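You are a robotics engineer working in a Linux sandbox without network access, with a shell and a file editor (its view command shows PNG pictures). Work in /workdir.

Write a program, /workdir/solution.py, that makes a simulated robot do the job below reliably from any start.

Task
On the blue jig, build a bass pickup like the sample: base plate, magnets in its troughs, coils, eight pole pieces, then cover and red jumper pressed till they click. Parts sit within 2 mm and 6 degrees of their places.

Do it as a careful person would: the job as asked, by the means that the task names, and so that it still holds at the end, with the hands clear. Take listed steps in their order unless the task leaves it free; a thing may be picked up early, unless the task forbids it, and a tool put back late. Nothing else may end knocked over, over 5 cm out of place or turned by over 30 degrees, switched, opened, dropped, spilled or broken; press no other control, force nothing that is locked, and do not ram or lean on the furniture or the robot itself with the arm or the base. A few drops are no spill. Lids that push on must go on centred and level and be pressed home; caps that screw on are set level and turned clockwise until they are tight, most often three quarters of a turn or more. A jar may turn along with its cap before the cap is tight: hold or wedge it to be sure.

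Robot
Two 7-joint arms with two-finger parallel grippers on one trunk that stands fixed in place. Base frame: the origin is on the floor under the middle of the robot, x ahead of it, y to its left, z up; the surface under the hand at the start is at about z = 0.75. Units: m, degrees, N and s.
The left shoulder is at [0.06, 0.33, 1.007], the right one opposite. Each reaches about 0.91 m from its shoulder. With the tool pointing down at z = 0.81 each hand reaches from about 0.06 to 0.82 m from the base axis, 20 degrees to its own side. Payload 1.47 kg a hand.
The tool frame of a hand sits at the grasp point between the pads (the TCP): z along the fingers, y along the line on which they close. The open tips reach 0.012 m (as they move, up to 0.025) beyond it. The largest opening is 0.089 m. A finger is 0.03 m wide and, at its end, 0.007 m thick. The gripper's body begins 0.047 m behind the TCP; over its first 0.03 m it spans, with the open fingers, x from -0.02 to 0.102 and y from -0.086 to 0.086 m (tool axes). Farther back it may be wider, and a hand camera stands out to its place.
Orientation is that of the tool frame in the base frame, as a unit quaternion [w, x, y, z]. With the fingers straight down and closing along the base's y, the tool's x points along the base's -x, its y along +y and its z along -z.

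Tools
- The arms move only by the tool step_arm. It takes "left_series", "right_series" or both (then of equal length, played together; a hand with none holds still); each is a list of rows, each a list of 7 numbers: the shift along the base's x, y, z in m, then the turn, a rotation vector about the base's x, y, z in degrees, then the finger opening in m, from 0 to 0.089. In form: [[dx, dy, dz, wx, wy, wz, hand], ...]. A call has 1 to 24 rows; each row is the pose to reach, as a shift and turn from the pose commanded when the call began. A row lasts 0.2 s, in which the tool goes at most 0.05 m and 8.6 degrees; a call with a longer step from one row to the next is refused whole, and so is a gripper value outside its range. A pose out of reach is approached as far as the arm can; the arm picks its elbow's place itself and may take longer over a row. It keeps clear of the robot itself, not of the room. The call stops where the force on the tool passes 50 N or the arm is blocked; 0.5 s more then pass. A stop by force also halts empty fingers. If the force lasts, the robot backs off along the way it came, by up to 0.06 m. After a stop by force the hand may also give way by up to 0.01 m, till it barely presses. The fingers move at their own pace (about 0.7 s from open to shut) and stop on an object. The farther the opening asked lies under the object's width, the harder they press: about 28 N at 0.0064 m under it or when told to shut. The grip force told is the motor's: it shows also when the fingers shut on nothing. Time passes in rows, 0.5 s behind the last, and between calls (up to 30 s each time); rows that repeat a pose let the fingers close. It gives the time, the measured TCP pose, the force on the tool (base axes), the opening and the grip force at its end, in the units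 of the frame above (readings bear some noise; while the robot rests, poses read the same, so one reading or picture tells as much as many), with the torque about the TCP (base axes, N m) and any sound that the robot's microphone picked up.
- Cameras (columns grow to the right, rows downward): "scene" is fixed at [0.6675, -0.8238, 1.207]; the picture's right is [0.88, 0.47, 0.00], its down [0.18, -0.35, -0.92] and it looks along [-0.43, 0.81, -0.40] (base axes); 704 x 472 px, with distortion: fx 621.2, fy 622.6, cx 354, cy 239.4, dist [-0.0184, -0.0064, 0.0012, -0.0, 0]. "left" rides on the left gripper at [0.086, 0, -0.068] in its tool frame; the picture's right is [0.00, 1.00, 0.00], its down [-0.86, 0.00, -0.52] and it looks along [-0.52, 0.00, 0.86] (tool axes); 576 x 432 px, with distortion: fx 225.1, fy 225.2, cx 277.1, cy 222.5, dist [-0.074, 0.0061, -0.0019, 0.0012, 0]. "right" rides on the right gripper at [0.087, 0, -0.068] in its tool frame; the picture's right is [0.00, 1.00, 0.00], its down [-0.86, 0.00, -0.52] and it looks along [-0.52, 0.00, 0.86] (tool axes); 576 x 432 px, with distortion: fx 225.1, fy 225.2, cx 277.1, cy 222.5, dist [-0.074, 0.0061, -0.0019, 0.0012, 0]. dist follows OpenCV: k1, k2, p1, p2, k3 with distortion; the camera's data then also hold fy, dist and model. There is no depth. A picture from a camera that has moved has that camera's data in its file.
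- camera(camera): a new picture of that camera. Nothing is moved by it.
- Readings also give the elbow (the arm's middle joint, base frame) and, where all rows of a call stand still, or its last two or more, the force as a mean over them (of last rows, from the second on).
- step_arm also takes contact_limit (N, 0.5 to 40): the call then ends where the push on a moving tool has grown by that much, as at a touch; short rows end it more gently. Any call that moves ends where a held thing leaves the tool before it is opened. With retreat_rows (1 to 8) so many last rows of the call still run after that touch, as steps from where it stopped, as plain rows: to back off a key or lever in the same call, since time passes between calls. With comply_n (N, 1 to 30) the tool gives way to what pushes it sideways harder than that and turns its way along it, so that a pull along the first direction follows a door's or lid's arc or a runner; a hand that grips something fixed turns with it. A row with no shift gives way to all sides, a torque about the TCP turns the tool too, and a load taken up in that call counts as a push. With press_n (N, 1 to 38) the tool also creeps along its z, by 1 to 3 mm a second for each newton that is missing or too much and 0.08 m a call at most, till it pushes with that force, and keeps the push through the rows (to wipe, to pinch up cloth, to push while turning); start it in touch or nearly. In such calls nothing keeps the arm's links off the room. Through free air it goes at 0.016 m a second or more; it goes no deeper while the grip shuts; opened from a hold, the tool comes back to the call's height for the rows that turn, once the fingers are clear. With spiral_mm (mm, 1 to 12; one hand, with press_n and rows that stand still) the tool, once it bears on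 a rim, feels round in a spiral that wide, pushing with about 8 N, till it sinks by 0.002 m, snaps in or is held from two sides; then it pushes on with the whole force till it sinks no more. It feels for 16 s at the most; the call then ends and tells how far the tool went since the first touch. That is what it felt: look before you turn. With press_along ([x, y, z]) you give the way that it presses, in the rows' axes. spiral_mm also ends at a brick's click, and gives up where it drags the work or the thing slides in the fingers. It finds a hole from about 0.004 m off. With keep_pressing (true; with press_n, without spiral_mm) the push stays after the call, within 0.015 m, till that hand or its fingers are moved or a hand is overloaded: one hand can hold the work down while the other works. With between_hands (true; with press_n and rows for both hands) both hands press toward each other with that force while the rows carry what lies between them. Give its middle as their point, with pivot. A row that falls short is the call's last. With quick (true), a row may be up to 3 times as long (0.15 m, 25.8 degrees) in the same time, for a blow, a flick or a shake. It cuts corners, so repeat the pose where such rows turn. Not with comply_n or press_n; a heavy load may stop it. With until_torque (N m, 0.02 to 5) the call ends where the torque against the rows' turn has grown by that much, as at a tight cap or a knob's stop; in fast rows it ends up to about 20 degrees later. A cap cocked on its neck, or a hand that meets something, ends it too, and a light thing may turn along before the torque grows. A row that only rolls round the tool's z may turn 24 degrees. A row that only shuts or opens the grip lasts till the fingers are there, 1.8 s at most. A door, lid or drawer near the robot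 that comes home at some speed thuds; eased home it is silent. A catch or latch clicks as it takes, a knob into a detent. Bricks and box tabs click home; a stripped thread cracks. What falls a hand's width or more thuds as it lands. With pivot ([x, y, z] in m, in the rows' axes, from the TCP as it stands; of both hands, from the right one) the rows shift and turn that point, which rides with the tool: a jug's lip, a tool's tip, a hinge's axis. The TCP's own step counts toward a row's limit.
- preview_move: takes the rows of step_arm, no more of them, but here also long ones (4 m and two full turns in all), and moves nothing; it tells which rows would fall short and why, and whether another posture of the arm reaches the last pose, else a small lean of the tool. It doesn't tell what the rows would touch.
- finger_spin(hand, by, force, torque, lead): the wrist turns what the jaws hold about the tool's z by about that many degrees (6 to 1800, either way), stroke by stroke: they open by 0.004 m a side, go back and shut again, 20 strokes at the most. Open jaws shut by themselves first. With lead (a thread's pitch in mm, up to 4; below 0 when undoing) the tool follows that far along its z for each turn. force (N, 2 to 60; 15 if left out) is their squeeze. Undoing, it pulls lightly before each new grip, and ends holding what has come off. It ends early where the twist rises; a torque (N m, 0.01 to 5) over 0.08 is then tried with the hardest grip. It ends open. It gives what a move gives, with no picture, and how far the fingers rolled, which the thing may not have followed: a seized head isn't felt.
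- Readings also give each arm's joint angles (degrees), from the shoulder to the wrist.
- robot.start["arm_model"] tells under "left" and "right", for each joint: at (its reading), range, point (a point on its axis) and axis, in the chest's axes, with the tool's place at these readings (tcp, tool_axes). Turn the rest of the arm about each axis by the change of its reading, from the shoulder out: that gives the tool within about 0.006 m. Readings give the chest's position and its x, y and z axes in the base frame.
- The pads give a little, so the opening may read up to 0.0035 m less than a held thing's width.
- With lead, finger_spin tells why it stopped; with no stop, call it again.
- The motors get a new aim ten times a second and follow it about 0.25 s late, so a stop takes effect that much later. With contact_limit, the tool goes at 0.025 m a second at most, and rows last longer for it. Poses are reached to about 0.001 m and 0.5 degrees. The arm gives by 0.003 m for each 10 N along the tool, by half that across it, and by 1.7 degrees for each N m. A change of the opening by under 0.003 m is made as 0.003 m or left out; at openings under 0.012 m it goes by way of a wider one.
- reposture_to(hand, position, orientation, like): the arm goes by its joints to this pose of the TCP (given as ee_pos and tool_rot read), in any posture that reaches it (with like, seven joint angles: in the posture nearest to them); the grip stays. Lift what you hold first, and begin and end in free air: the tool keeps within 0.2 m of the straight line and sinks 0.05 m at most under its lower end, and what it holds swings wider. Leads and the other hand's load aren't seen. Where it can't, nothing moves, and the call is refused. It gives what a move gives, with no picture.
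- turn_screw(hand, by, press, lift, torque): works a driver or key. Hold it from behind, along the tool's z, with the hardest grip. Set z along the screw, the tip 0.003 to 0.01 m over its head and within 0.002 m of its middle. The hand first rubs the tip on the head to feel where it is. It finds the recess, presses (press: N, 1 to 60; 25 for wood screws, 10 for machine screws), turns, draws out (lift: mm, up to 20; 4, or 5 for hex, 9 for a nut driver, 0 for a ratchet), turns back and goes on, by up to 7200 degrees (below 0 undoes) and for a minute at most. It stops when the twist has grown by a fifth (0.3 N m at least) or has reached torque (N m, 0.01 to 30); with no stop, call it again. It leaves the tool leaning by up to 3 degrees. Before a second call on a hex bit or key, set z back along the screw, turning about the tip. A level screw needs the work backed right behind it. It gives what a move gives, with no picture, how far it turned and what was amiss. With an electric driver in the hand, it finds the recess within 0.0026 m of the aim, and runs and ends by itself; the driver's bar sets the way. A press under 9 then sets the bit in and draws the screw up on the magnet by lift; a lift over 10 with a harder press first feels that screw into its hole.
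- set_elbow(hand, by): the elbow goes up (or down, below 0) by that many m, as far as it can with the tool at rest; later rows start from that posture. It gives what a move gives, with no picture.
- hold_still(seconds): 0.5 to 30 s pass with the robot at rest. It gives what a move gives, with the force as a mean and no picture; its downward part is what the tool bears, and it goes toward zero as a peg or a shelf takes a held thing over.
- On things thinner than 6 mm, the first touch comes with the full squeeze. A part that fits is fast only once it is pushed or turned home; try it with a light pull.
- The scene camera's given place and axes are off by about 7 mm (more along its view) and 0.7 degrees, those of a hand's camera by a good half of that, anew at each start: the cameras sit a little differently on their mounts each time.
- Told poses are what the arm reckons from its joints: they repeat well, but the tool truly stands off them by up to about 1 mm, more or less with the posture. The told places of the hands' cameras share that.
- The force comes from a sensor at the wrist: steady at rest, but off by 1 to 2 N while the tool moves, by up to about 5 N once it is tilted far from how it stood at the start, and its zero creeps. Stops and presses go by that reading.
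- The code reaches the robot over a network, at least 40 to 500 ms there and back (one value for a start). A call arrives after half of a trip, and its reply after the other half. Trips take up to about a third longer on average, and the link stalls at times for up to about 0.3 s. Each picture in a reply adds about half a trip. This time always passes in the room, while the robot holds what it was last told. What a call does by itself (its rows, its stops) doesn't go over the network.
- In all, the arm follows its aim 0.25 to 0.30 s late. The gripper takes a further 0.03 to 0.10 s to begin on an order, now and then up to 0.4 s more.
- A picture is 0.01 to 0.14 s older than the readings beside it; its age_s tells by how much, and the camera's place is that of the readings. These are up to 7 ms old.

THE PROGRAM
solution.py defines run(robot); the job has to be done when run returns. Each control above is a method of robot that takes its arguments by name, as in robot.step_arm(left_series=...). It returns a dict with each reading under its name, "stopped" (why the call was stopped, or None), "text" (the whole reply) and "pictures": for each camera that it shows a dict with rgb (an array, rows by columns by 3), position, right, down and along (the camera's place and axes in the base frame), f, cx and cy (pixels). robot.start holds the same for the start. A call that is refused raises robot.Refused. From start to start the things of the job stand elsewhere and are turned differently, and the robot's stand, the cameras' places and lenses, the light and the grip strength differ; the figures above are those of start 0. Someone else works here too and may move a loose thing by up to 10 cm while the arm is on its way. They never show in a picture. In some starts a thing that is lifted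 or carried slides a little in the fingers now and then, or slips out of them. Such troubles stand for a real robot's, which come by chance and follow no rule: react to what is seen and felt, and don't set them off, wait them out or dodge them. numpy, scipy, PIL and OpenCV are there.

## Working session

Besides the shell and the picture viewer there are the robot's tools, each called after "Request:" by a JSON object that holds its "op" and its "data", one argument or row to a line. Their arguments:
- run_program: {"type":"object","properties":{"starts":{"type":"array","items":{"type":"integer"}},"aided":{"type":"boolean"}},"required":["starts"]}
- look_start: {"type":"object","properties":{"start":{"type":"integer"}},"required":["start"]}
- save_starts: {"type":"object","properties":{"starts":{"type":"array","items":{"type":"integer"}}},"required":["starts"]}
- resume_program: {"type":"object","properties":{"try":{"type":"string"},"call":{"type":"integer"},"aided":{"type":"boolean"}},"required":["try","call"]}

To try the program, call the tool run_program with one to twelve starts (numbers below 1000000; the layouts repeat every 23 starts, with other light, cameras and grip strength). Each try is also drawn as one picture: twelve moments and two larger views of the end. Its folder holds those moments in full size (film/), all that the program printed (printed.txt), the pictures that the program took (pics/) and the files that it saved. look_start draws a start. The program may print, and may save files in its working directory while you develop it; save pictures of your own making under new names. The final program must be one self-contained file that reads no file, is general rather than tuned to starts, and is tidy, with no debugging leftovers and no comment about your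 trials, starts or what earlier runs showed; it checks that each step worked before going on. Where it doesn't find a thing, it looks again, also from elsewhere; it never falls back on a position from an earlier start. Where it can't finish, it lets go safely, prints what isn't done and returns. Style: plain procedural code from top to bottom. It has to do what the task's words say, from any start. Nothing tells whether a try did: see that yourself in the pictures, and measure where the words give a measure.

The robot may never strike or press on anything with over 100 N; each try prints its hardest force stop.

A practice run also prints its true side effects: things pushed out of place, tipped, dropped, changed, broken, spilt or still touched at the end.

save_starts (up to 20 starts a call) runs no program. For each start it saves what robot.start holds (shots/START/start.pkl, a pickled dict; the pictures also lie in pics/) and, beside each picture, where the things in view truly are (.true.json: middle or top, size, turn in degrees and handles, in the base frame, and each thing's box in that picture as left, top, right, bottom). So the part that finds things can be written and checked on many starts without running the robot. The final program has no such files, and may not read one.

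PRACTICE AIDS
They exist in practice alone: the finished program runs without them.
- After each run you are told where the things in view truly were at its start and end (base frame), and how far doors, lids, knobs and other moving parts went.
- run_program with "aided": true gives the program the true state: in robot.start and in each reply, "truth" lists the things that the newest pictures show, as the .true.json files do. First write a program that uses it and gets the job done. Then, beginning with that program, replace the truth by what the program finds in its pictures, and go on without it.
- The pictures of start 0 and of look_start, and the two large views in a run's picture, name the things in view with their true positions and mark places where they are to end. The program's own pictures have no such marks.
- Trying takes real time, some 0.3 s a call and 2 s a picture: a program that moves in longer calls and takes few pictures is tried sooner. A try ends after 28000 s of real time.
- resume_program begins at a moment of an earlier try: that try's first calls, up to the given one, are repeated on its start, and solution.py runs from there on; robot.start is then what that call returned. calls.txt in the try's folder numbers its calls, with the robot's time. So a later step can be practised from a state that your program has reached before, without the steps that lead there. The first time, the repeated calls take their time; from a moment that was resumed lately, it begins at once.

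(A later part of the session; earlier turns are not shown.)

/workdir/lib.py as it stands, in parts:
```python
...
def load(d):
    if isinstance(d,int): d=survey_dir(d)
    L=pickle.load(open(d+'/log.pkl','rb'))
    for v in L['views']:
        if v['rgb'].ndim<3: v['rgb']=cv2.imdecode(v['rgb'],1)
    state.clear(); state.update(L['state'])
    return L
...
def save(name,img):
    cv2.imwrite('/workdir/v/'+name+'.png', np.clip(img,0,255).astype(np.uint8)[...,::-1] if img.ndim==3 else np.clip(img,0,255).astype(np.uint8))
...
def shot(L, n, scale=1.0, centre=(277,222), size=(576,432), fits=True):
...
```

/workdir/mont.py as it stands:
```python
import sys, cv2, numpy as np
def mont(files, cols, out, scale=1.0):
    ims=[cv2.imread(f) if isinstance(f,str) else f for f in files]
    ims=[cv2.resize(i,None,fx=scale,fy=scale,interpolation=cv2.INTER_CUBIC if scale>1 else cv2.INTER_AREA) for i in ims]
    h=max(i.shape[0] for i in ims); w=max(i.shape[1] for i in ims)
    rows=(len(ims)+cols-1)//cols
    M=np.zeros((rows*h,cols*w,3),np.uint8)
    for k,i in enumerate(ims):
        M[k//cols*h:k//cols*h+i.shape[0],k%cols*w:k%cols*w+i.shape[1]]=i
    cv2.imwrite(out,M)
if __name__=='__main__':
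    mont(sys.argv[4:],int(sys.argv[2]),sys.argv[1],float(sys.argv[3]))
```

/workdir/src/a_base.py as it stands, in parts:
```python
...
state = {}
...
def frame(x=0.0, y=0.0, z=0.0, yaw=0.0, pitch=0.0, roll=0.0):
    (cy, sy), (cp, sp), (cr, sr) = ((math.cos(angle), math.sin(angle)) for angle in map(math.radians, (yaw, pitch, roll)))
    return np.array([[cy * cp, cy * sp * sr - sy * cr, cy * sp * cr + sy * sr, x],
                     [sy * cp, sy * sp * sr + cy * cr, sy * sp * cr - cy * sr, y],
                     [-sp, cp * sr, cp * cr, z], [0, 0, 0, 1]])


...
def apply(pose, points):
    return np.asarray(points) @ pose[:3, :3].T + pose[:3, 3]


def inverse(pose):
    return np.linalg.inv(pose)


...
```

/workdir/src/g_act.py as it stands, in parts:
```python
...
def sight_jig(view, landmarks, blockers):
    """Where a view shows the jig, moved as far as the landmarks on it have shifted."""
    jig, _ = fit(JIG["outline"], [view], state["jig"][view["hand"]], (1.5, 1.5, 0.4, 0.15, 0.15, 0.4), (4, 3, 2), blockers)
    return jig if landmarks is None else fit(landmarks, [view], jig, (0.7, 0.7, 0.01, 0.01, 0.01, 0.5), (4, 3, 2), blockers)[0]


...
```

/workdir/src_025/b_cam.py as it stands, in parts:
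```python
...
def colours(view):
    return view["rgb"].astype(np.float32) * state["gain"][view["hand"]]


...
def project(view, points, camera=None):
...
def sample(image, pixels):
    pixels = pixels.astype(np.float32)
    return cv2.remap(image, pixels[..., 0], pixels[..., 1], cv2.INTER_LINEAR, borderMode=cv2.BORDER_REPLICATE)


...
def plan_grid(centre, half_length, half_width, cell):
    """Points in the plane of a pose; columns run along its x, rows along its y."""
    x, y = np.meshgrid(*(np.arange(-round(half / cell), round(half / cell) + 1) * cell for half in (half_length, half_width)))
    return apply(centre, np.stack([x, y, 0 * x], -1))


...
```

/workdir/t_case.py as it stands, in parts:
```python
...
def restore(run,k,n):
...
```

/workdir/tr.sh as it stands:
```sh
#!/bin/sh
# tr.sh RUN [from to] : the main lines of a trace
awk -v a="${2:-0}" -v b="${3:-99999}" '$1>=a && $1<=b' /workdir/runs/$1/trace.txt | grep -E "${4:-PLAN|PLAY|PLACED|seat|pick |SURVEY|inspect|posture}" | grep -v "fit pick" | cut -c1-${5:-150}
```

```bash
cd /workdir && cat dev.py; cat t_case.py lib.py ed.py sv2.py
```

```text
import pickle, time, traceback, sys, os
RESUME = None
LOG = {"views": [], "truth": [], "fits": [], "snaps": []}
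TRACE = []; CALLS = [0]; SEEN = set()
_run = run
class _Counting:
    def __init__(self, robot): self._robot = robot; self.start = robot.start; self.Refused = robot.Refused
    def __getattr__(self, name):
        inner = getattr(self._robot, name)
        def call(*a, **k):
            CALLS[0] += 1
            return inner(*a, **k)
        return call
def _p(pose, ref=None):
    if pose is None: return "None"
    if ref is not None: pose = inverse(ref) @ pose
    return "[%.1f %.1f %.1f|%.1f %.1f %.1f]" % (*(pose[:3, 3] * 1000), *turn_between(np.eye(4), pose))
def _say(*a): TRACE.append(" ".join(map(str, ("%4.0f v%d" % (state["reading"]["time"], len(LOG["views"]) - 1), *a))))
def take_view(hand):
    reply = state["robot"].camera(camera=hand)
    view = make_view(hand, reply["pictures"][hand], measured(hand), finger_gap(hand))
    view["n"] = len(LOG["views"]); view["time"] = state["reading"]["time"]; view["tag"] = traceback.extract_stack()[-2].name
    LOG["views"].append(view); LOG["truth"].append(reply.get("truth"))
    return view
def _wrap(name, after):
    inner = globals()[name]
    def outer(*a, **k):
        r = inner(*a, **k)
        after(r, *a, **k)
        return r
    globals()[name] = outer
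def _fit(r, outline, views, pose, *a, **k):
    who = traceback.extract_stack()[-3].name
    LOG["fits"].append((who, [v.get("n") for v in views], outline.astype(np.float32), pose, r[0], r[1]))
    if who not in ("refine", "find_jig", "<genexpr>"): _say("  fit", who, len(outline), _p(r[0], pose), "%.2f" % r[1])
def _play(r, hand, poses, **k):
    R = state["reading"]; J = R[hand + "_joint angles"]
    extra = [l for l in R["text"].splitlines() if any(w in l.lower() for w in ("heard", "spiral", "felt", "short", "press")) and not l.startswith("stopped")]
    why = str(r)
    if "as much as was asked" in why: why = "touch"
    if (r and why != "touch") or extra or k.get("press_n", 0) > 24: _say("  PLAY", hand, k or "", why[:90], "at", np.round(measured(hand)[:3, 3] * 1000, 1), "F", np.round(R[hand + "_force"], 1), " / ".join(extra)[:260])
    key = (str(r)[-30:], tuple(k), bool(extra))
    if key not in SEEN: SEEN.add(key); LOG.setdefault("texts", []).append((list(R), R["text"]))
    LOG.setdefault("joints", []).append((R["time"], hand, J, R[hand + "_ee_pos"]))
def _choose(r, job, part, pose, sure):
    if r is None: return _say("PLAN none")
    if "drag" in r: return _say("PLAN", r["hand"], "drag", "tilt %.0f" % np.degrees(np.arcsin((pose @ r["take"])[2, 0])), np.round(r["drag"] * 1000), "clash", clash(pose @ r["take"], 0, 0, pose[2, 3]))
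    _say("PLAN", r["hand"], "direct" if r["put"] is None else "tip" if r.get("tips") else "fetch", "tilt %.0f" % np.degrees(np.arcsin(r["grip"][2, 0])),
         "skew %.0f" % (wrap(2 * (heading(r["take"][:3, 1]) - heading(r["grip"][:3, 1]))) / 2), "pin" * bool(r["width"] < 0.005), "clash", clash(pose @ r["take"], r["width"], r["gap"], pose[2, 3]),
         "" if r["put"] is None else np.round(apply(inverse(state["bench"]), r["put"][:3, 3]) * 1000))
def _name(part): return [k for k, v in PARTS_BY_NAME.items() if v is part][0]
def _plain(): return {k: v for k, v in state.items() if k not in ("robot", "reading", "heard", "survey", "job")}
PARTS_BY_NAME = {k: v for k, v in globals().items() if isinstance(v, dict) and "shades" in v}
def _snap():
    s = _plain(); s["fixtures"] = [([k for k, v in PARTS_BY_NAME.items() if v is p][0], a, b) for p, a, b in s["fixtures"]]
    LOG["snaps"].append({"call": CALLS[0], "state": pickle.dumps(s), "survey": [v["n"] for v in state["survey"]], "done": [[job["fitted"] for job in jobs] for jobs in STAGES], "reading": {k: v for k, v in state["reading"].items() if k != "pictures"}})
    _say("SNAP", len(LOG["snaps"]) - 1, "call", CALLS[0])
_wrap("fit", _fit); _wrap("play", _play); _wrap("choose", _choose)
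_wrap("refine", lambda r, part, views, pose: _say("  refine", part["name"], _p(r[0]), "%.2f" % r[1]))
_wrap("inspect", lambda r, kinds, point, *a: _say("inspect", kinds[0]["name"], np.round(point * 1000), "None" if r is None else _name(r[0]) + " " + _p(r[1]) + " vague" * (not r[2])))
_wrap("survey", lambda r, **k: _say("SURVEY", k))
_wrap("pick", lambda r, plan, part, pose: _say("pick", r is not None, _p(r, plan["grip"]), "gap %.1f" % (finger_gap(plan["hand"]) * 1000), "F", np.round(state["reading"][plan["hand"] + "_force"], 1)))
_wrap("lower", lambda r, hand, height, **k: _say("  lower left %.2f" % (r * 1000), "touch" if state["reading"]["stopped"] else "", "z %.2f" % (measured(hand)[2, 3] * 1000), "F", np.round(state["reading"][hand + "_force"], 1)))
_wrap("settle", lambda r, hand, goal: _say("  settle", _p(measured(hand), goal)) if norm(measured(hand)[:2, 3] - goal[:2, 3]) > 0.0003 else None)
_wrap("wiggle", lambda r, hand, goal, reach: _say("  wiggle", reach, "z %.2f" % (measured(hand)[2, 3] * 1000), _p(measured(hand), goal)))
_wrap("line_up", lambda r, job, hand, grip: _say("  goal z %.2f" % (r[2, 3] * 1000), _p(r, state["jig"][hand] @ job["place"] @ grip)))
_wrap("untwist", lambda r, hand: _say("UNTWIST", hand, [int(j) for j in [q for q in LOG["joints"] if q[1] == hand][-1][2]], [int(j) for j in state["reading"][hand + "_joint angles"]]))
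_wrap("seat", lambda r, *a: _say("seat", r))
_wrap("feel_top", lambda r, hand, part, *a: _say("  FEEL", part["name"], traceback.extract_stack()[-3].name, "%.2f" % (r * 1000)))
_wrap("secure", lambda r, job, hand, grip: _say("PLACED", job["part"]["name"], _p(r, job["place"])))
_wrap("sighted", lambda r, job, views: _say("  sighted", job["part"]["name"], traceback.extract_stack()[-3].name, np.round(job["place"][:2, 3] * 1000), r is not None))
_wrap("drag", lambda r, plan, pose: _say("DRAGGED to", np.round(measured(plan["hand"])[:3, 3] * 1000)))
DROPS = 0.45
_carry, _true_play = carry, play
_RNG = [None]; _DROPPED = [0]
def carry(hand, end, below):
    if _RNG[0] is None: _RNG[0] = np.random.default_rng(int(abs(state["bench"][0, 3]) * 1e6) + int(DROPS * 1000))
    name = state["job"]["part"]["name"]
    if _DROPPED[0] or norm(state["bench"][:2, 3] - [0.715, 0.005]) < 0.01 or _RNG[0].random() >= DROPS * (0.35 if name == "pole piece" else 1): return _carry(hand, end, below)
    _DROPPED[0] += 1
    def dropping(hand, poses, **k):
        globals()["play"] = _true_play
        n = int(_RNG[0].integers(2, len(poses) if _RNG[0].random() < 0.3 else max(3, min(15, len(poses) - 4))))
        if _true_play(hand, poses[:max(n - 3, 1)]): return "stopped"
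        start, rest = state["aim"][hand], poses[max(n - 3, 1):n + 2]
        rows = [[*(p[:3, 3] - start[:3, 3]).tolist(), *turn_between(start, p).tolist(), 0.0 if i < 2 else min(max(finger_gap(hand) + 0.006, 0.013), OPEN)] for i, p in enumerate(rest + rest[-1:] * 3)]
        state["reading"] = state["robot"].step_arm(**{hand + "_series": rows}); state["aim"][hand] = measured(hand)
        _say("  OWN DROP row", n, "of", len(poses), "at", np.round(measured(hand)[:3, 3] * 1000, 1))
        set_fingers(hand, 0.0)
        return "dropped"
    globals()["play"] = dropping
    return _carry(hand, end, below)
_fit_one, _fit_all, _prepare = fit_one, fit_all, prepare
SKIP = []; STAGES = []
def fit_one(job, jobs):
    state["job"] = job; _DROPPED[0] = 0
    r = _fit_one(job, jobs)
    del state["job"]
    if r: _snap()
    return r
def fit_all(name, jobs):
    STAGES.append(jobs)
    if SKIP:
        for job, place in zip(jobs, SKIP.pop(0)): note(job, place)
        if SKIP: state["left"].remove(name); return True
    return _fit_all(name, jobs)
def prepare():
    if RESUME is None:
        r = _prepare()
        if r: _snap()
        return r
    return True
def _resume(robot):
    old = pickle.load(open("/workdir/runs/%s/log.pkl" % RESUME[0], "rb")); snap = old["snaps"][RESUME[1]]
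    state.update(pickle.loads(snap["state"])); state.update(robot=robot, reading=snap["reading"], heard="", left=["base plate", "magnets", "coils", "pole pieces", "cover", "red jumper"])
    state["fixtures"] = [(PARTS_BY_NAME[p], a, b) for p, a, b in state["fixtures"]][:4]
    state["survey"] = []
    for n in snap["survey"]:
        v = old["views"][n]; v["rgb"] = cv2.imdecode(v["rgb"], 1); v["n"] = len(LOG["views"])
        LOG["views"].append(v); LOG["truth"].append(old["truth"][n]); state["survey"].append(v)
    SKIP.extend(snap["done"]); CALLS[0] = snap["call"]
def run(robot):
    t0 = time.time(); c0 = time.process_time()
    if RESUME: globals()["begin"] = _resume
    try:
        _run(_Counting(robot))
    except Exception:
        print(traceback.format_exc())
    try:
        LOG["end"] = robot.camera(camera="scene").get("truth")
    except Exception: pass
    LOG["state"] = _plain()
    for v in LOG["views"]: v["rgb"] = cv2.imencode(".png", v["rgb"])[1]
    pickle.dump(LOG, open("log.pkl", "wb"))
    with open("trace.txt", "w") as f: f.write("\n".join(TRACE) + "\n")
    print("real", round(time.time() - t0), "cpu", round(time.process_time() - c0), "views", len(LOG["views"]))
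"""t_case.py RUN start:view:kind ... : leads and fits of one inspect"""
from lib import *
import lib, re
KINDS={'base':[PLATE],'magnet':[MAGNET,SIDE_MAGNET,SHADED_MAGNET],'coil':[COIL,SIDE_COIL],'pole':[POLE,LYING_POLE],'cover':[COVER,EMPTY_COVER],'red':[JUMPER,LYING_JUMPER]}
BY={k:v for k,v in vars(lib).items() if isinstance(v,dict) and 'shades' in v}
def nameof(p): return [k for k,v in BY.items() if v is p][0]
def restore(run,k,n):
    d='runs/%s_start%s'%(run,k); L=load(d); snap=0; point=None
    for l in open(d+'/trace.txt'):
        w=l.split()
        if int(w[1][1:])>n: break
        if w[2]=='SNAP' and int(w[1][1:])<n: snap=int(w[3])
        if w[2]=='inspect': point=np.array(re.search(r'\[(.*?)\]',l).group(1).split(),float)/1000
    S=pickle.loads(L['snaps'][snap]['state']); state.update(S); state['fixtures']=[(BY[p],a,b) for p,a,b in S['fixtures']]; state['missed']=[]; state['failed']=[]; state['tried']=[]; state['lost']=[]; state['drags']=[]
    return L,point
if __name__=='__main__':
  for a in sys.argv[2:]:
    k,n,name=a.split(':'); n=int(n); L,point=restore(sys.argv[1],k,n); views=L['views'][n-1:n+1]; kinds=KINDS[name]
    reach=0.05+kinds[0]['size'][0]
    bases=(0,6,12,17,22,28,36) if beyond(JIG,apply(inverse(state['bench']),point))<0.05 else (0,6,12)
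    print(a,np.round(point*1000))
    for score,part,pose in leads(kinds,views,frame(*point),reach,reach,bases)[:3]:
        p,sh=refine(part,views,pose)
        print('   %.2f'%score,nameof(part),np.round(pose[:3,3]*1000),'->',np.round(p[:3,3]*1000),'yaw %.0f slant %.0f share %.2f'%(heading(p[:3,0]),slant(p),sh),credibility(part,views,p,score,sh))
"""dev helpers: exec the src parts into this module's globals"""
import glob, pickle, json, os, sys, time
PARTS = sorted(glob.glob('/workdir/src/*.py'))
for _p in PARTS:
    exec(compile(open(_p).read(), _p, 'exec'), globals())
from mont import mont
def survey_dir(k):
    for r in ('009','010','011'):
        d=f'/workdir/runs/{r}_start{k}'
        if os.path.exists(d+'/log.pkl'): return d
def load(d):
    if isinstance(d,int): d=survey_dir(d)
    L=pickle.load(open(d+'/log.pkl','rb'))
    for v in L['views']:
        if v['rgb'].ndim<3: v['rgb']=cv2.imdecode(v['rgb'],1)
    state.clear(); state.update(L['state'])
    return L
def truths(L, last=True):
    """merge: list of dicts"""
    out=[]
    for T in (L['truth'][::-1] if last else L['truth']):
        for t in T or []:
            pass
    return out
def save(name,img):
    cv2.imwrite('/workdir/v/'+name+'.png', np.clip(img,0,255).astype(np.uint8)[...,::-1] if img.ndim==3 else np.clip(img,0,255).astype(np.uint8))
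def all_truth(L):
    """things over all pictures of a log, latest position wins for unique names"""
    out=[]
    for T in L['truth']:
        for t in T or []:
            same=[o for o in out if o['name']==t['name'] and np.linalg.norm(np.subtract(o['centre'],t['centre']))<0.004]
            if not same: out.append(t)
    return out
def jig_grid(jig, a0,a1,b0,b1,cell,z):
    a,b=np.meshgrid(np.arange(a0,a1,cell),np.arange(b1,b0,-cell))
    return apply(jig,np.stack([a,b,np.full_like(a,z)],-1))
def mosaic(views, grid):
    best=np.full(grid.shape[:2],1e9); img=np.zeros(grid.shape,np.float32)
    for v in views:
        im,seen=from_above(v,grid)
        eye=camera_pose(v)[:3,3]
        d=norm(grid-eye); cost=d*d/(eye[2]-grid[...,2])
        ok=seen&(cost<best)
        img[ok]=im[ok]; best[ok]=cost[ok]
    return img,best
def crop(v, point, half=24, scale=4, draw=None):
    px=project(v,np.array([point]))[0]
    M=np.array([[scale,0,scale*(half-px[0])],[0,scale,scale*(half-px[1])]],float)
    im=cv2.warpAffine(np.clip(colours(v),0,255).astype(np.uint8)[...,::-1],M,(2*half*scale,2*half*scale),flags=cv2.INTER_CUBIC)
    for pts,col in draw or []:
        for q in pts:
            q=M@np.r_[q,1]; cv2.circle(im,(int(round(q[0])),int(round(q[1]))),1,col,-1)
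    return im
def near_views(views,point,n):
    p=np.array([point]); c=[(norm(camera_pose(v)[:3,3]-p[0]),i) for i,v in enumerate(views) if visible(v,p)[0]]
    return [views[i] for d,i in sorted(c)[:n]]
def draw_fit(v, outline, pose, im, M, col):
    P=carried(pose,outline); eye=camera_pose(v)[:3,3]
    one,other=(np.sum(P[:,k:k+3]*(eye-P[:,:3]),-1)>0 for k in (9,12))
    keep=(one!=other)&visible(v,P[:,:3])
    for q in project(v,P[keep,:3]):
        q=M@np.r_[q,1]; cv2.circle(im,(int(round(q[0]*8)),int(round(q[1]*8))),7,col,-1,cv2.LINE_AA,3)
def shot(L, n, scale=1.0, centre=(277,222), size=(576,432), fits=True):
    v=L['views'][n]
    if len(centre)==3: centre=project(v,np.array([centre]))[0]
    M=np.array([[scale,0,size[0]/2-scale*centre[0]],[0,scale,size[1]/2-scale*centre[1]]],float)
    im=cv2.warpAffine(v['rgb'][...,::-1].copy(),M,size,flags=cv2.INTER_CUBIC)
    if fits:
        for k,(who,ns,outline,p0,p1,sh) in enumerate([f for f in L.get('fits',[]) if n in f[1] and f[0]!='<genexpr>']):
            draw_fit(v,outline,p1,im,M,[(0,255,0),(255,0,255),(0,255,255)][k%3])
    cv2.putText(im,'%d %s'%(n,v.get('tag','')),(4,14),0,0.5,(255,255,255),1)
    return im
def sub(path, old, new, count=1):
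    s=open('/workdir/'+path).read()
    assert old in s, (path, old)
    open('/workdir/'+path,'w').write(s.replace(old,new,count))
def redef(path, name, text):
    """replace a top-level function"""
    import re
    s=open('/workdir/'+path).read()
    m=re.search(r'^def %s\(.*?(?=^\S|\Z)'%name, s, re.S|re.M) 
    m=re.search(r'^def %s\(.*?\n(?=\n\n|\Z)'%name, s, re.S|re.M)
    assert m, name
    open('/workdir/'+path,'w').write(s[:m.start()]+text.strip('\n')+'\n'+s[m.end():] if text.strip() else s[:m.start()]+s[m.end()+2:])
"""sv2.py RUN start:view:name[:scale] ... : crops round the true thing nearest to the view's axis"""
from lib import *
ims=[]
for a in sys.argv[2:]:
    k,n,name,*sc=a.split(':'); L=load('runs/%s_start%s'%(sys.argv[1],k)); n=int(n); v=L['views'][n]
    T=[t for t in L['truth'][n] if name in t['name']]
    T=sorted(T,key=lambda t: -abs(t['tilt'])/90*0.3+norm(np.subtract(t['centre'],apply(v['tool'],[0,0,0.085]))))
    t=T[0] if T else {'centre':apply(v['tool'],[0,0,0.085])}
    print(k,n,{q:t[q] for q in t if q in('centre','yaw','tilt','foot_top_z')})
    im=shot(L,n,float(sc[0]) if sc else 1.6,np.array(t['centre']),(400,330),fits=False); cv2.putText(im,k,(4,32),0,0.5,(255,255,0),1); ims.append(im)
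while len(ims)%4: ims.append(ims[0]*0)
cv2.imwrite('v/a.png',np.vstack([np.hstack(ims[i:i+4]) for i in range(0,len(ims),4)]))
```

```bash
cd /workdir && ls runs/026_start90 && ./tr.sh 026_start90 0 9999 "PLAN|PLAY|PLACED|seat|pick |SURVEY|inspect|DROP|FEEL|DRAG" 130 | awk 'NR>18' | head -90
```

```text
calls.txt
film
film.png
log.pkl
pics
printed.txt
solution.py
trace.txt
 326 v56 pick True [0.3 -0.0 -0.1|-0.0 0.3 0.0] gap 9.9 F [ 0.4 -0.4 -0.2]
 344 v57 seat True
 352 v57   FEEL magnet bedded -0.37
 360 v59 PLACED magnet [0.0 0.0 0.0|0.0 0.0 -0.0]
 374 v61 inspect magnet [608.  58. 762.] MAGNET [608.3 58.3 762.4|-0.0 0.0 94.8]
 374 v61 PLAN right direct tilt 0 skew 0  clash 0.0 
 391 v62   FEEL magnet pick -1.04
 400 v62 pick True [-0.5 0.0 0.0|0.0 -0.1 0.0] gap 9.9 F [ 0.5 -0.2 -0.1]
 403 v62   OWN DROP row 6 of 30 at [632.9  16.8 821.6]
 405 v62 seat False
 421 v66 inspect magnet [633.  17. 750.] MAGNET [622.1 34.5 762.5|0.0 -0.0 64.2]
 421 v66 PLAN right direct tilt 0 skew 0  clash 0.0 
 438 v67   FEEL magnet pick -1.43
 447 v67 pick True [-0.9 0.0 -0.1|-0.0 -0.1 -0.0] gap 9.9 F [ 0.3 -0.2  0. ]
 465 v68 seat True
 473 v68   FEEL magnet bedded -0.10
 482 v70 PLACED magnet [0.0 0.0 0.0|0.0 0.0 -0.0]
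 496 v74 inspect coil [607. 238. 750.] COIL [608.1 236.3 750.2|0.0 -0.0 156.3]
 496 v74 PLAN left fetch tilt 0 skew 0  clash 0.0 [-240.  -96.   27.]
 510 v75 pick True [0.2 0.0 0.2|0.0 -0.2 -0.0] gap 21.1 F [-0.1  0.1 -0.7]
 525 v77 inspect coil [619. 145. 750.] COIL [618.5 143.7 750.7|0.0 0.0 14.9]
 525 v77 PLAN right direct tilt 8 skew 0  clash 0.0 
 554 v78   FEEL coil pick -1.48
 563 v78 pick True [-0.1 -0.0 0.5|0.0 -0.1 -0.0] gap 21.1 F [ 0.4 -0.6 -0.3]
 574 v79 seat True
 582 v79   FEEL coil bedded 0.04
 589 v81 PLACED coil [-0.2 -0.0 0.0|0.0 0.0 0.0]
 629 v95 SURVEY {'wide': False}
 637 v97 inspect coil [778. 372. 750.] COIL [779.0 372.8 750.5|0.0 0.0 123.3]
 637 v97 PLAN left fetch tilt 10 skew 0  clash 0.0 [-95. -85.  29.]
 671 v98 pick True [-0.4 -0.0 -0.6|-0.0 0.2 0.0] gap 21.1 F [ 0.1  0.1 -0.4]
 692 v100 inspect coil [634.   1. 750.] COIL [635.3 0.2 750.7|0.0 0.0 14.8]
 692 v100 PLAN right direct tilt 0 skew 0  clash 1.0 
 708 v101   FEEL coil pick -1.51
 717 v101 pick True [-0.7 -0.0 -0.4|0.0 -0.1 0.0] gap 21.1 F [ 0.2 -0.1 -0.6]
 722 v101   OWN DROP row 14 of 20 at [697.5 -89.1 830.4]
 724 v101 seat False
 734 v105 inspect coil [698. -90. 750.] COIL [637.4 -79.6 750.1|0.0 0.0 87.2]
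 734 v105 PLAN right direct tilt 0 skew 0  clash 0.0 
 745 v106   FEEL coil pick -0.90
 754 v106 pick True [-0.2 0.0 -0.6|0.0 -0.2 -0.0] gap 21.1 F [ 0.2  0.  -0.6]
 772 v107 seat True
 780 v107   FEEL coil bedded -0.09
 788 v109 PLACED coil [0.3 0.8 0.0|0.0 0.0 0.1]
 798 v113 inspect pole piece [ 708. -203.  750.] POLE [707.2 -203.4 749.9|-0.0 0.0 -0.0]
 798 v113 PLAN right direct tilt -8 skew 0  clash 0.0 
 808 v114 pick True [-0.5 0.0 0.3|0.0 0.1 -0.0] gap 9.2 F [-0.3  0.4 -0.2]
 819 v115 seat True
 822 v116 PLACED pole piece [0.0 0.0 0.0|0.0 0.0 0.0]
 831 v118 inspect pole piece [787. -59. 750.] POLE [786.9 -59.2 749.9|-0.0 0.0 -0.0]
 831 v118 PLAN right fetch tilt 20 skew 0  clash 0.0 [-16. -86.  33.]
 843 v119 pick True [-0.3 -0.0 -0.7|-0.0 -0.1 0.0] gap 9.2 F [ 0.7 -0.6  0. ]
 859 v121 inspect pole piece [634. -79. 750.] POLE [635.0 -79.6 750.1|-0.0 0.0 0.0]
 859 v121 PLAN right direct tilt 0 skew 0  clash 0.0 
 869 v122 pick True [0.1 0.0 -0.0|-0.0 0.1 0.0] gap 9.2 F [-0.1 -0.2  0. ]
 874 v122   OWN DROP row 13 of 18 at [725.5 -87.2 828. ]
 875 v122 seat False
 887 v125 PLACED pole piece [0.0 0.0 0.0|0.0 0.0 -0.0]
 894 v127 inspect pole piece [726. -87. 750.] POLE [712.1 -130.6 786.1|-0.0 -0.0 0.0]
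 894 v127 PLAN right direct tilt 0 skew 0  clash 0.0 
 903 v128 pick False None gap 0.0 F [-0.2 -0.1  0.5]
 913 v132 inspect pole piece [ 712. -131.  786.] None
 927 v138 inspect pole piece [791.  -9. 750.] POLE [791.0 -8.8 749.8|-0.0 0.0 -0.0]
 927 v138 PLAN right fetch tilt 27 skew 0  clash 0.0 [-16. -85.  33.]
 946 v139 pick True [0.1 0.0 0.5|-0.0 -0.0 -0.0] gap 9.7 F [ 0.6 -0.7  0.1]
 963 v141 inspect pole piece [635. -80. 750.] POLE [634.8 -79.5 750.1|-0.0 -0.0 0.0]
 963 v141 PLAN right direct tilt 0 skew 0  clash 0.0 
 973 v142 pick True [0.0 0.0 0.7|0.0 -0.1 -0.0] gap 9.7 F [-0.5 -0.2  0.1]
 986 v143 seat True
 989 v144 PLACED pole piece [0.0 0.0 0.0|0.0 0.0 0.0]
 999 v146 inspect pole piece [590. -70. 750.] POLE [588.7 -70.1 750.1|-0.0 0.0 0.0]
 999 v146 PLAN right direct tilt 0 skew 0  clash 0.0 
1009 v147 pick True [-0.8 0.0 -0.5|-0.0 0.0 0.0] gap 9.7 F [-0.1 -0.3  0. ]
1017 v148 seat True
1020 v149 PLACED pole piece [0.0 -0.0 0.0|0.0 0.0 0.0]
1028 v151 inspect pole piece [ 600. -417.  750.] POLE [599.2 -417.5 750.0|-0.0 0.0 0.0]
1028 v151 PLAN right direct tilt 0 skew 0  clash 0.0 
1038 v152 pick True [-0.6 0.0 0.2|0.0 0.0 0.0] gap 9.7 F [-0.3 -0.4  0.1]
1053 v153 seat True
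1056 v154 PLACED pole piece [0.0 0.0 0.0|0.0 0.0 0.0]
1065 v156 inspect pole piece [ 597. -370.  750.] POLE [596.7 -370.0 750.1|-0.0 -0.0 0.0]
1065 v156 PLAN right direct tilt 0 skew 75  clash 0.0 
1076 v157 pick True [0.5 0.0 0.1|0.0 -0.0 0.0] gap 9.7 F [-0.1 -0.3  0. ]
1117 v160 seat False
1122 v160   OWN DROP row 2 of 17 at [ 697.  -103.2  824.7]
1137 v164 inspect pole piece [ 697. -103.  750.] POLE [695.6 -94.0 785.0|-0.0 -0.0 -0.0]
1137 v164 PLAN right direct tilt 0 skew 0  clash 0.0 
1146 v165 pick False None gap 0.0 F [-0.1 -0.5  0. ]
1157 v169 inspect pole piece [696. -94. 785.] LYING_POLE [639.6 -93.5 752.6|0.0 0.0 -1.4]
1157 v169 PLAN right tip tilt 55 skew 0  clash 0.0 [ 20. -75.  30.]
```

```bash
cd /workdir && cat runs/026_start90/printed.txt | head -30; ls runs/026_start90/film
```

```text
Not done: pole pieces, cover, red jumper.
real 2004 cpu 319 views 492
00_0s.png
01_54s.png
02_139s.png
03_230s.png
04_368s.png
05_569s.png
06_874s.png
07_1082s.png
08_1333s.png
09_1650s.png
10_2260s.png
11_2491s.png
```

```bash
cd /workdir && ./tr.sh 026_start90 1060 1500 "PLAN|PLAY|PLACED|seat|pick |SURVEY|inspect|DROP|FEEL|DRAG|sighted|lower|wiggle" 130 | head -70
cat > t_views.py <<'E'
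"""t_views.py RUN start n n n ... : crops round the jig"""
from lib import *
L=load('runs/%s_start%s'%(sys.argv[1],sys.argv[2])); ims=[]
for n in map(int,sys.argv[3:]):
    ims.append(shot(L,n,2.2,apply(state['bench'],[0,0,0.035]),(400,300),fits=False))
while len(ims)%4: ims.append(ims[0]*0)
cv2.imwrite('v/a.png',np.vstack([np.hstack(ims[i:i+4]) for i in range(0,len(ims),4)]))
E
python3 t_views.py 026 90 123 124 125 127 143 144 149 154 158 159 160 161
```

```text
1065 v156 inspect pole piece [ 597. -370.  750.] POLE [596.7 -370.0 750.1|-0.0 -0.0 0.0]
1065 v156 PLAN right direct tilt 0 skew 75  clash 0.0 
1074 v157   lower left -0.17  z 783.30 F [-0.3 -0.1  0.4]
1076 v157 pick True [0.5 0.0 0.1|0.0 -0.0 0.0] gap 9.7 F [-0.1 -0.3  0. ]
1090 v158   lower left 9.23 touch z 817.90 F [0.1 0.3 1.3]
1095 v158   wiggle 0.0016 z 816.70 [-0.7 -0.7 4.1|0.4 -0.1 0.1]
1099 v159   lower left 10.53 touch z 819.20 F [-0.4  0.   0.7]
1105 v159   wiggle 0.0024 z 815.10 [-0.5 -0.6 5.9|-0.1 0.1 0.1]
1110 v160   lower left 6.73 touch z 815.40 F [-0.3  0.1  0.8]
1115 v160   wiggle 0.0034 z 815.20 [-0.1 -0.3 5.7|0.2 -0.0 -0.1]
1117 v160 seat False
1122 v160   OWN DROP row 2 of 17 at [ 697.  -103.2  824.7]
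1124 v160   lower left 44.24 touch z 824.60 F [-0.1 -0.2  0.5]
1134 v162   sighted pole piece check_for_fallen [-28. -11.] False
1134 v162   sighted pole piece check_for_fallen [ 10. -11.] False
1134 v162   sighted pole piece check_for_fallen [ 29. -11.] False
1137 v164 inspect pole piece [ 697. -103.  750.] POLE [695.6 -94.0 785.0|-0.0 -0.0 -0.0]
1137 v164 PLAN right direct tilt 0 skew 0  clash 0.0 
1144 v165   lower left 0.28  z 818.60 F [-0.5 -0.4  1. ]
1146 v165 pick False None gap 0.0 F [-0.1 -0.5  0. ]
1153 v167   sighted pole piece check_for_fallen [-28. -11.] False
1153 v167   sighted pole piece check_for_fallen [ 10. -11.] False
1153 v167   sighted pole piece check_for_fallen [ 29. -11.] False
1157 v169 inspect pole piece [696. -94. 785.] LYING_POLE [639.6 -93.5 752.6|0.0 0.0 -1.4]
1157 v169 PLAN right tip tilt 55 skew 0  clash 0.0 [ 20. -75.  30.]
1179 v170   lower left 0.19  z 780.60 F [ 0.9 -1.9  0.2]
1182 v170 pick True [-0.0 -0.0 -0.2|0.0 0.5 0.0] gap 8.8 F [ 1.  -2.  -0.2]
1190 v170   lower left 5.49 touch z 782.20 F [-0.6  0.3  0.9]
1200 v172 inspect pole piece [633. -90. 750.] POLE [633.6 -94.4 749.9|-0.0 0.0 -0.0]
1200 v172 PLAN right direct tilt 0 skew 0  clash 0.0 
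1208 v173   lower left -0.17  z 783.10 F [ 0.1 -0.1 -0.2]
1210 v173 pick True [-0.4 0.0 0.1|0.0 0.1 0.0] gap 9.2 F [-0.1 -0.2 -0.3]
1217 v174   lower left 10.30 touch z 819.00 F [-0.1  0.   0.4]
1223 v174   wiggle 0.0016 z 810.50 [-1.0 -0.9 10.6|0.1 -0.4 0.3]
1223 v174 seat True
1226 v175   sighted pole piece secure [-28. -11.] True
1226 v175 PLACED pole piece [-0.0 0.0 0.0|0.0 0.0 -0.0]
1236 v177 inspect pole piece [ 551. -254.  750.] POLE [549.0 -253.9 750.1|-0.0 -0.0 0.0]
1236 v177 PLAN right direct tilt 0 skew 0  clash 0.0 
1243 v178   lower left 0.27  z 783.70 F [ 0.1 -0.2 -0.1]
1245 v178 pick True [0.3 0.0 -0.3|-0.0 0.2 -0.0] gap 9.2 F [-0.1 -0.2 -0.2]
1255 v179   lower left 2.07  z 810.80 F [-1.2 -0.5  3.2]
1255 v179 seat True
1258 v180   sighted pole piece secure [ 10. -11.] True
1258 v180 PLACED pole piece [0.0 0.0 0.0|0.0 0.0 -0.0]
1268 v182 inspect pole piece [624. -45. 750.] POLE [620.0 -45.5 749.9|-0.0 0.0 -0.0]
1268 v182 PLAN right direct tilt 0 skew 0  clash 0.0 
1275 v183   lower left 0.14  z 783.40 F [-0.2 -0.1  0.1]
1278 v183 pick True [-0.3 0.0 0.1|0.0 -0.1 0.0] gap 9.2 F [ 0.  -0.1 -0.1]
1287 v184   lower left 14.90 touch z 823.60 F [-0.2  0.2  1.2]
1292 v184   wiggle 0.0016 z 823.40 [-0.2 0.3 0.1|-0.1 0.1 -0.0]
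1300 v185   lower left 1.70  z 810.40 F [-0.6 -0.6  2.9]
1300 v185 seat True
1303 v186   sighted pole piece secure [ 29. -11.] True
1303 v186 PLACED pole piece [0.0 0.0 0.0|0.0 0.0 -0.0]
1309 v188   sighted pole piece fit_all [-28.  12.] True
1309 v188   sighted pole piece fit_all [-9. 12.] True
1309 v188   sighted pole piece fit_all [10. 12.] True
1309 v188   sighted pole piece fit_all [29. 12.] True
1309 v188   sighted pole piece fit_all [-28. -11.] True
1309 v188   sighted pole piece fit_all [ -9. -11.] True
1309 v188   sighted pole piece fit_all [ 10. -11.] False
1309 v188   sighted pole piece fit_all [ 29. -11.] True
1315 v190 inspect pole piece [715. -95. 750.] POLE [668.8 -139.2 750.0|0.0 -0.0 0.0]
1315 v190 PLAN right fetch tilt 0 skew 0  clash 87.0 [ -0. -91.  29.]
1322 v191 pick False None gap 13.6 F [ 0.  -0.1  0. ]
1330 v193   sighted pole piece check_for_fallen [ 10. -11.] False
1334 v195 inspect pole piece [ 669. -139.  750.] POLE [667.8 -132.9 750.0|0.0 -0.0 -0.0]
1334 v195 PLAN right fetch tilt 0 skew 15  clash 60.0 [ 29. -90.  29.]
1340 v196 pick False None gap 13.6 F [-0.1 -0.1  0.2]
```

View /workdir/v/a.png

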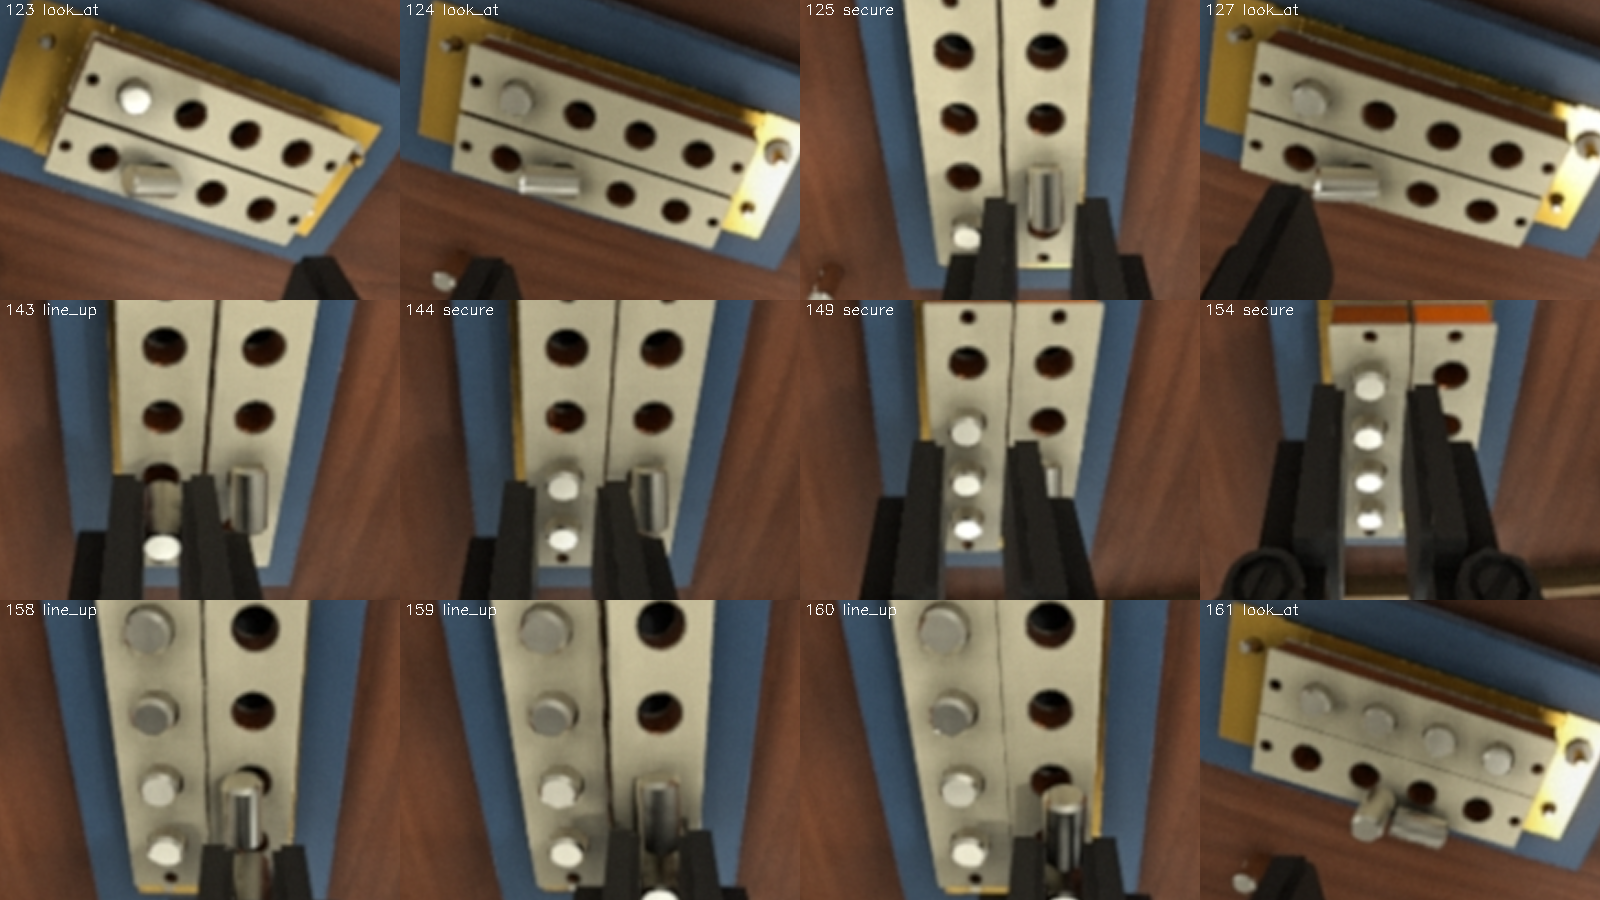

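```bash
cd /workdir && ./tr.sh 026_start81 0 9999 "PLAY|PLACED|seat|pick F|SURVEY|inspect pole|DROP|DRAG|fallen.*True" 130 | awk '/pole/||f{f=1;print}' | head -60
```

```text
 873 v113 inspect pole piece [610. -43. 750.] POLE [611.6 -44.0 750.2|0.0 -0.0 0.0]
 898 v114   OWN DROP row 22 of 30 at [697.3  25.8 830.3]
 900 v114 seat False
 906 v116   sighted pole piece check_for_fallen [ 9. 12.] True
 910 v117 PLACED pole piece [0.0 0.0 0.0|0.0 0.0 -0.0]
 915 v119 inspect pole piece [698.  29. 750.] POLE [659.2 5.7 786.1|-0.0 -0.0 0.0]
 919 v120 pick False None gap 18.4 F [-0.1 -0.1  0.4]
 932 v124 inspect pole piece [659.   6. 786.] None
 959 v130 inspect pole piece [549.  83. 750.] POLE [548.8 83.2 749.9|-0.0 0.0 -0.0]
 981 v132 seat True
 984 v133 PLACED pole piece [0.0 0.0 0.0|0.0 0.0 -0.0]
 994 v135 inspect pole piece [632.  70. 750.] LYING_POLE [615.2 77.2 749.8|0.0 -0.0 164.3]
1012 v136   OWN DROP row 14 of 21 at [630.6  87.8 828.8]
1026 v140 inspect pole piece [614.  73. 750.] POLE [570.0 51.2 756.2|-0.0 0.0 0.0]
1077 v144 seat False
1099 v148 inspect pole piece [608.  62. 750.] POLE [608.9 66.1 750.2|-0.0 -0.0 0.0]
1147 v152 seat False
1171 v156 inspect pole piece [606.  61. 750.] POLE [604.8 61.4 750.0|-0.0 -0.0 -0.0]
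1216 v160 seat False
1240 v164 inspect pole piece [607.  62. 750.] POLE [606.3 61.5 750.1|-0.0 -0.0 0.0]
1292 v168 seat False
1316 v172 inspect pole piece [607.  62. 750.] POLE [605.1 61.3 750.2|0.0 -0.0 0.0]
1365 v176 seat False
1389 v180 inspect pole piece [607.  61. 750.] POLE [606.2 61.5 750.0|-0.0 0.0 -0.0]
1437 v184 seat False
1460 v188 inspect pole piece [607.  61. 750.] POLE [605.6 61.2 750.1|-0.0 -0.0 0.0]
1497 v191 seat True
1500 v192 PLACED pole piece [0.0 0.0 0.0|0.0 0.0 -0.0]
1516 v194 inspect pole piece [370. -70. 750.] POLE [370.7 -70.1 750.1|-0.0 0.0 0.0]
1567 v198 seat True
1570 v199 PLACED pole piece [0.0 -0.0 0.0|0.0 0.0 -0.0]
1578 v201 inspect pole piece [ 351. -114.  750.] POLE [350.7 -114.6 750.1|-0.0 -0.0 0.0]
1611 v203 seat True
1614 v204 PLACED pole piece [0.0 0.0 0.0|0.0 0.0 0.0]
1633 v206 inspect pole piece [ 523. -121.  750.] POLE [523.7 -122.5 750.2|0.0 -0.0 0.0]
1672 v208 seat True
1675 v209 PLACED pole piece [0.0 0.0 0.0|0.0 0.0 0.0]
1683 v211 inspect pole piece [433.  15. 750.] POLE [432.5 15.6 750.1|-0.0 0.0 0.0]
1697 v212   OWN DROP row 7 of 24 at [516.2  20.7 828.7]
1699 v212 seat False
1709 v216 inspect pole piece [516.  20. 750.] POLE [482.1 19.1 759.1|0.0 0.0 0.0]
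1736 v218 seat True
1739 v219 PLACED pole piece [0.0 0.0 0.0|0.0 0.0 0.0]
1748 v221 inspect pole piece [516.  20. 750.] None
1774 v227 inspect pole piece [555. 136. 750.] LYING_POLE [555.5 136.8 750.1|-0.0 0.0 133.6]
1804 v228 pick False None gap 18.7 F [-1.2  0.9  0.4]
1820 v230 inspect pole piece [555. 137. 750.] LYING_POLE [555.7 136.6 750.0|-0.0 0.0 136.6]
1846 v233 inspect pole piece [574. 119. 750.] LYING_POLE [574.0 118.7 750.2|0.0 -0.0 132.7]
1877 v236 inspect pole piece [584. 111. 750.] POLE [584.2 105.6 750.1|-0.0 0.0 0.0]
1899 v238 seat True
1902 v239 PLACED pole piece [0.0 -0.0 0.0|0.0 0.0 0.0]
1948 v246   OWN DROP row 6 of 31 at [630.2 -80.2 825.3]
1950 v246 seat False
2042 v254 seat False
2134 v260 seat False
2157 v262   sighted cover check_for_fallen [0. 1.] True
2183 v264   PLAY left {'press_n': 26, 'press_along': [0, 0, -1]} None at [689.2  26.9 800.1] F [-2.   0.8 20.2] 
2186 v264   PLAY left {'press_n': 2, 'press_along': [0, 0, -1]} stopped in row 9 (left hand): the held thing left the tool; the co
2187 v264 PLACED cover None
2271 v271   PLAY left {'press_n': 26, 'press_along': [0, 0, -1]} None at [686.7  28.  799.4] F [-12.    7.5  25.3] heard: snap
```

```bash
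cd /workdir && cat > t_top.py <<'E'
from lib import *
from t_case import restore
def jviews(L,n):
    vs=L['views'][n-1:n+1]; jig=state['jig'][vs[0]['hand']]
    return [{**v,'told':jig@inverse(sight_jig(v,None,()))@v['told']} for v in vs]
if __name__=='__main__':
  rows=[]
  for a in sys.argv[1:]:
    run,k,n=a.split(':'); n=int(n); L,_=restore(run,k,n); row=[]
    for v in jviews(L,n):
        grid=plan_grid(state['jig'][v['hand']]@frame(z=0.036),0.05,0.027,0.00025)
        c=sample(colours(v),project(v,grid)); med=np.median(c[20:-20,30:-30].reshape(-1,3),0); print(a,np.round(med))
        row.append(np.clip(c/med*180,0,255)[::-1])
    rows.append(np.hstack(row))
  while len(rows)%2: rows.append(rows[0]*0)
  save('a',np.vstack([np.hstack(rows[i:i+2]) for i in range(0,len(rows),2)]))
E
python3 t_top.py 026:90:124 026:90:162 026:90:167 026:90:188 026:81:116 026:81:122 026:81:241 026:81:119
```

```text
026:90:124 [251. 229. 221.]
026:90:124 [202. 183. 170.]
026:90:162 [183. 166. 153.]
026:90:162 [233. 213. 203.]
026:90:167 [241. 220. 211.]
026:90:167 [197. 179. 166.]
026:90:188 [176. 158. 144.]
026:90:188 [217. 197. 181.]
026:81:116 [255. 240. 228.]
026:81:116 [236. 222. 209.]
026:81:122 [258. 243. 229.]
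026:81:122 [252. 237. 225.]
026:81:241 [203. 191. 179.]
026:81:241 [246. 233. 225.]
026:81:119 [236. 221. 207.]
026:81:119 [253. 239. 230.]
```

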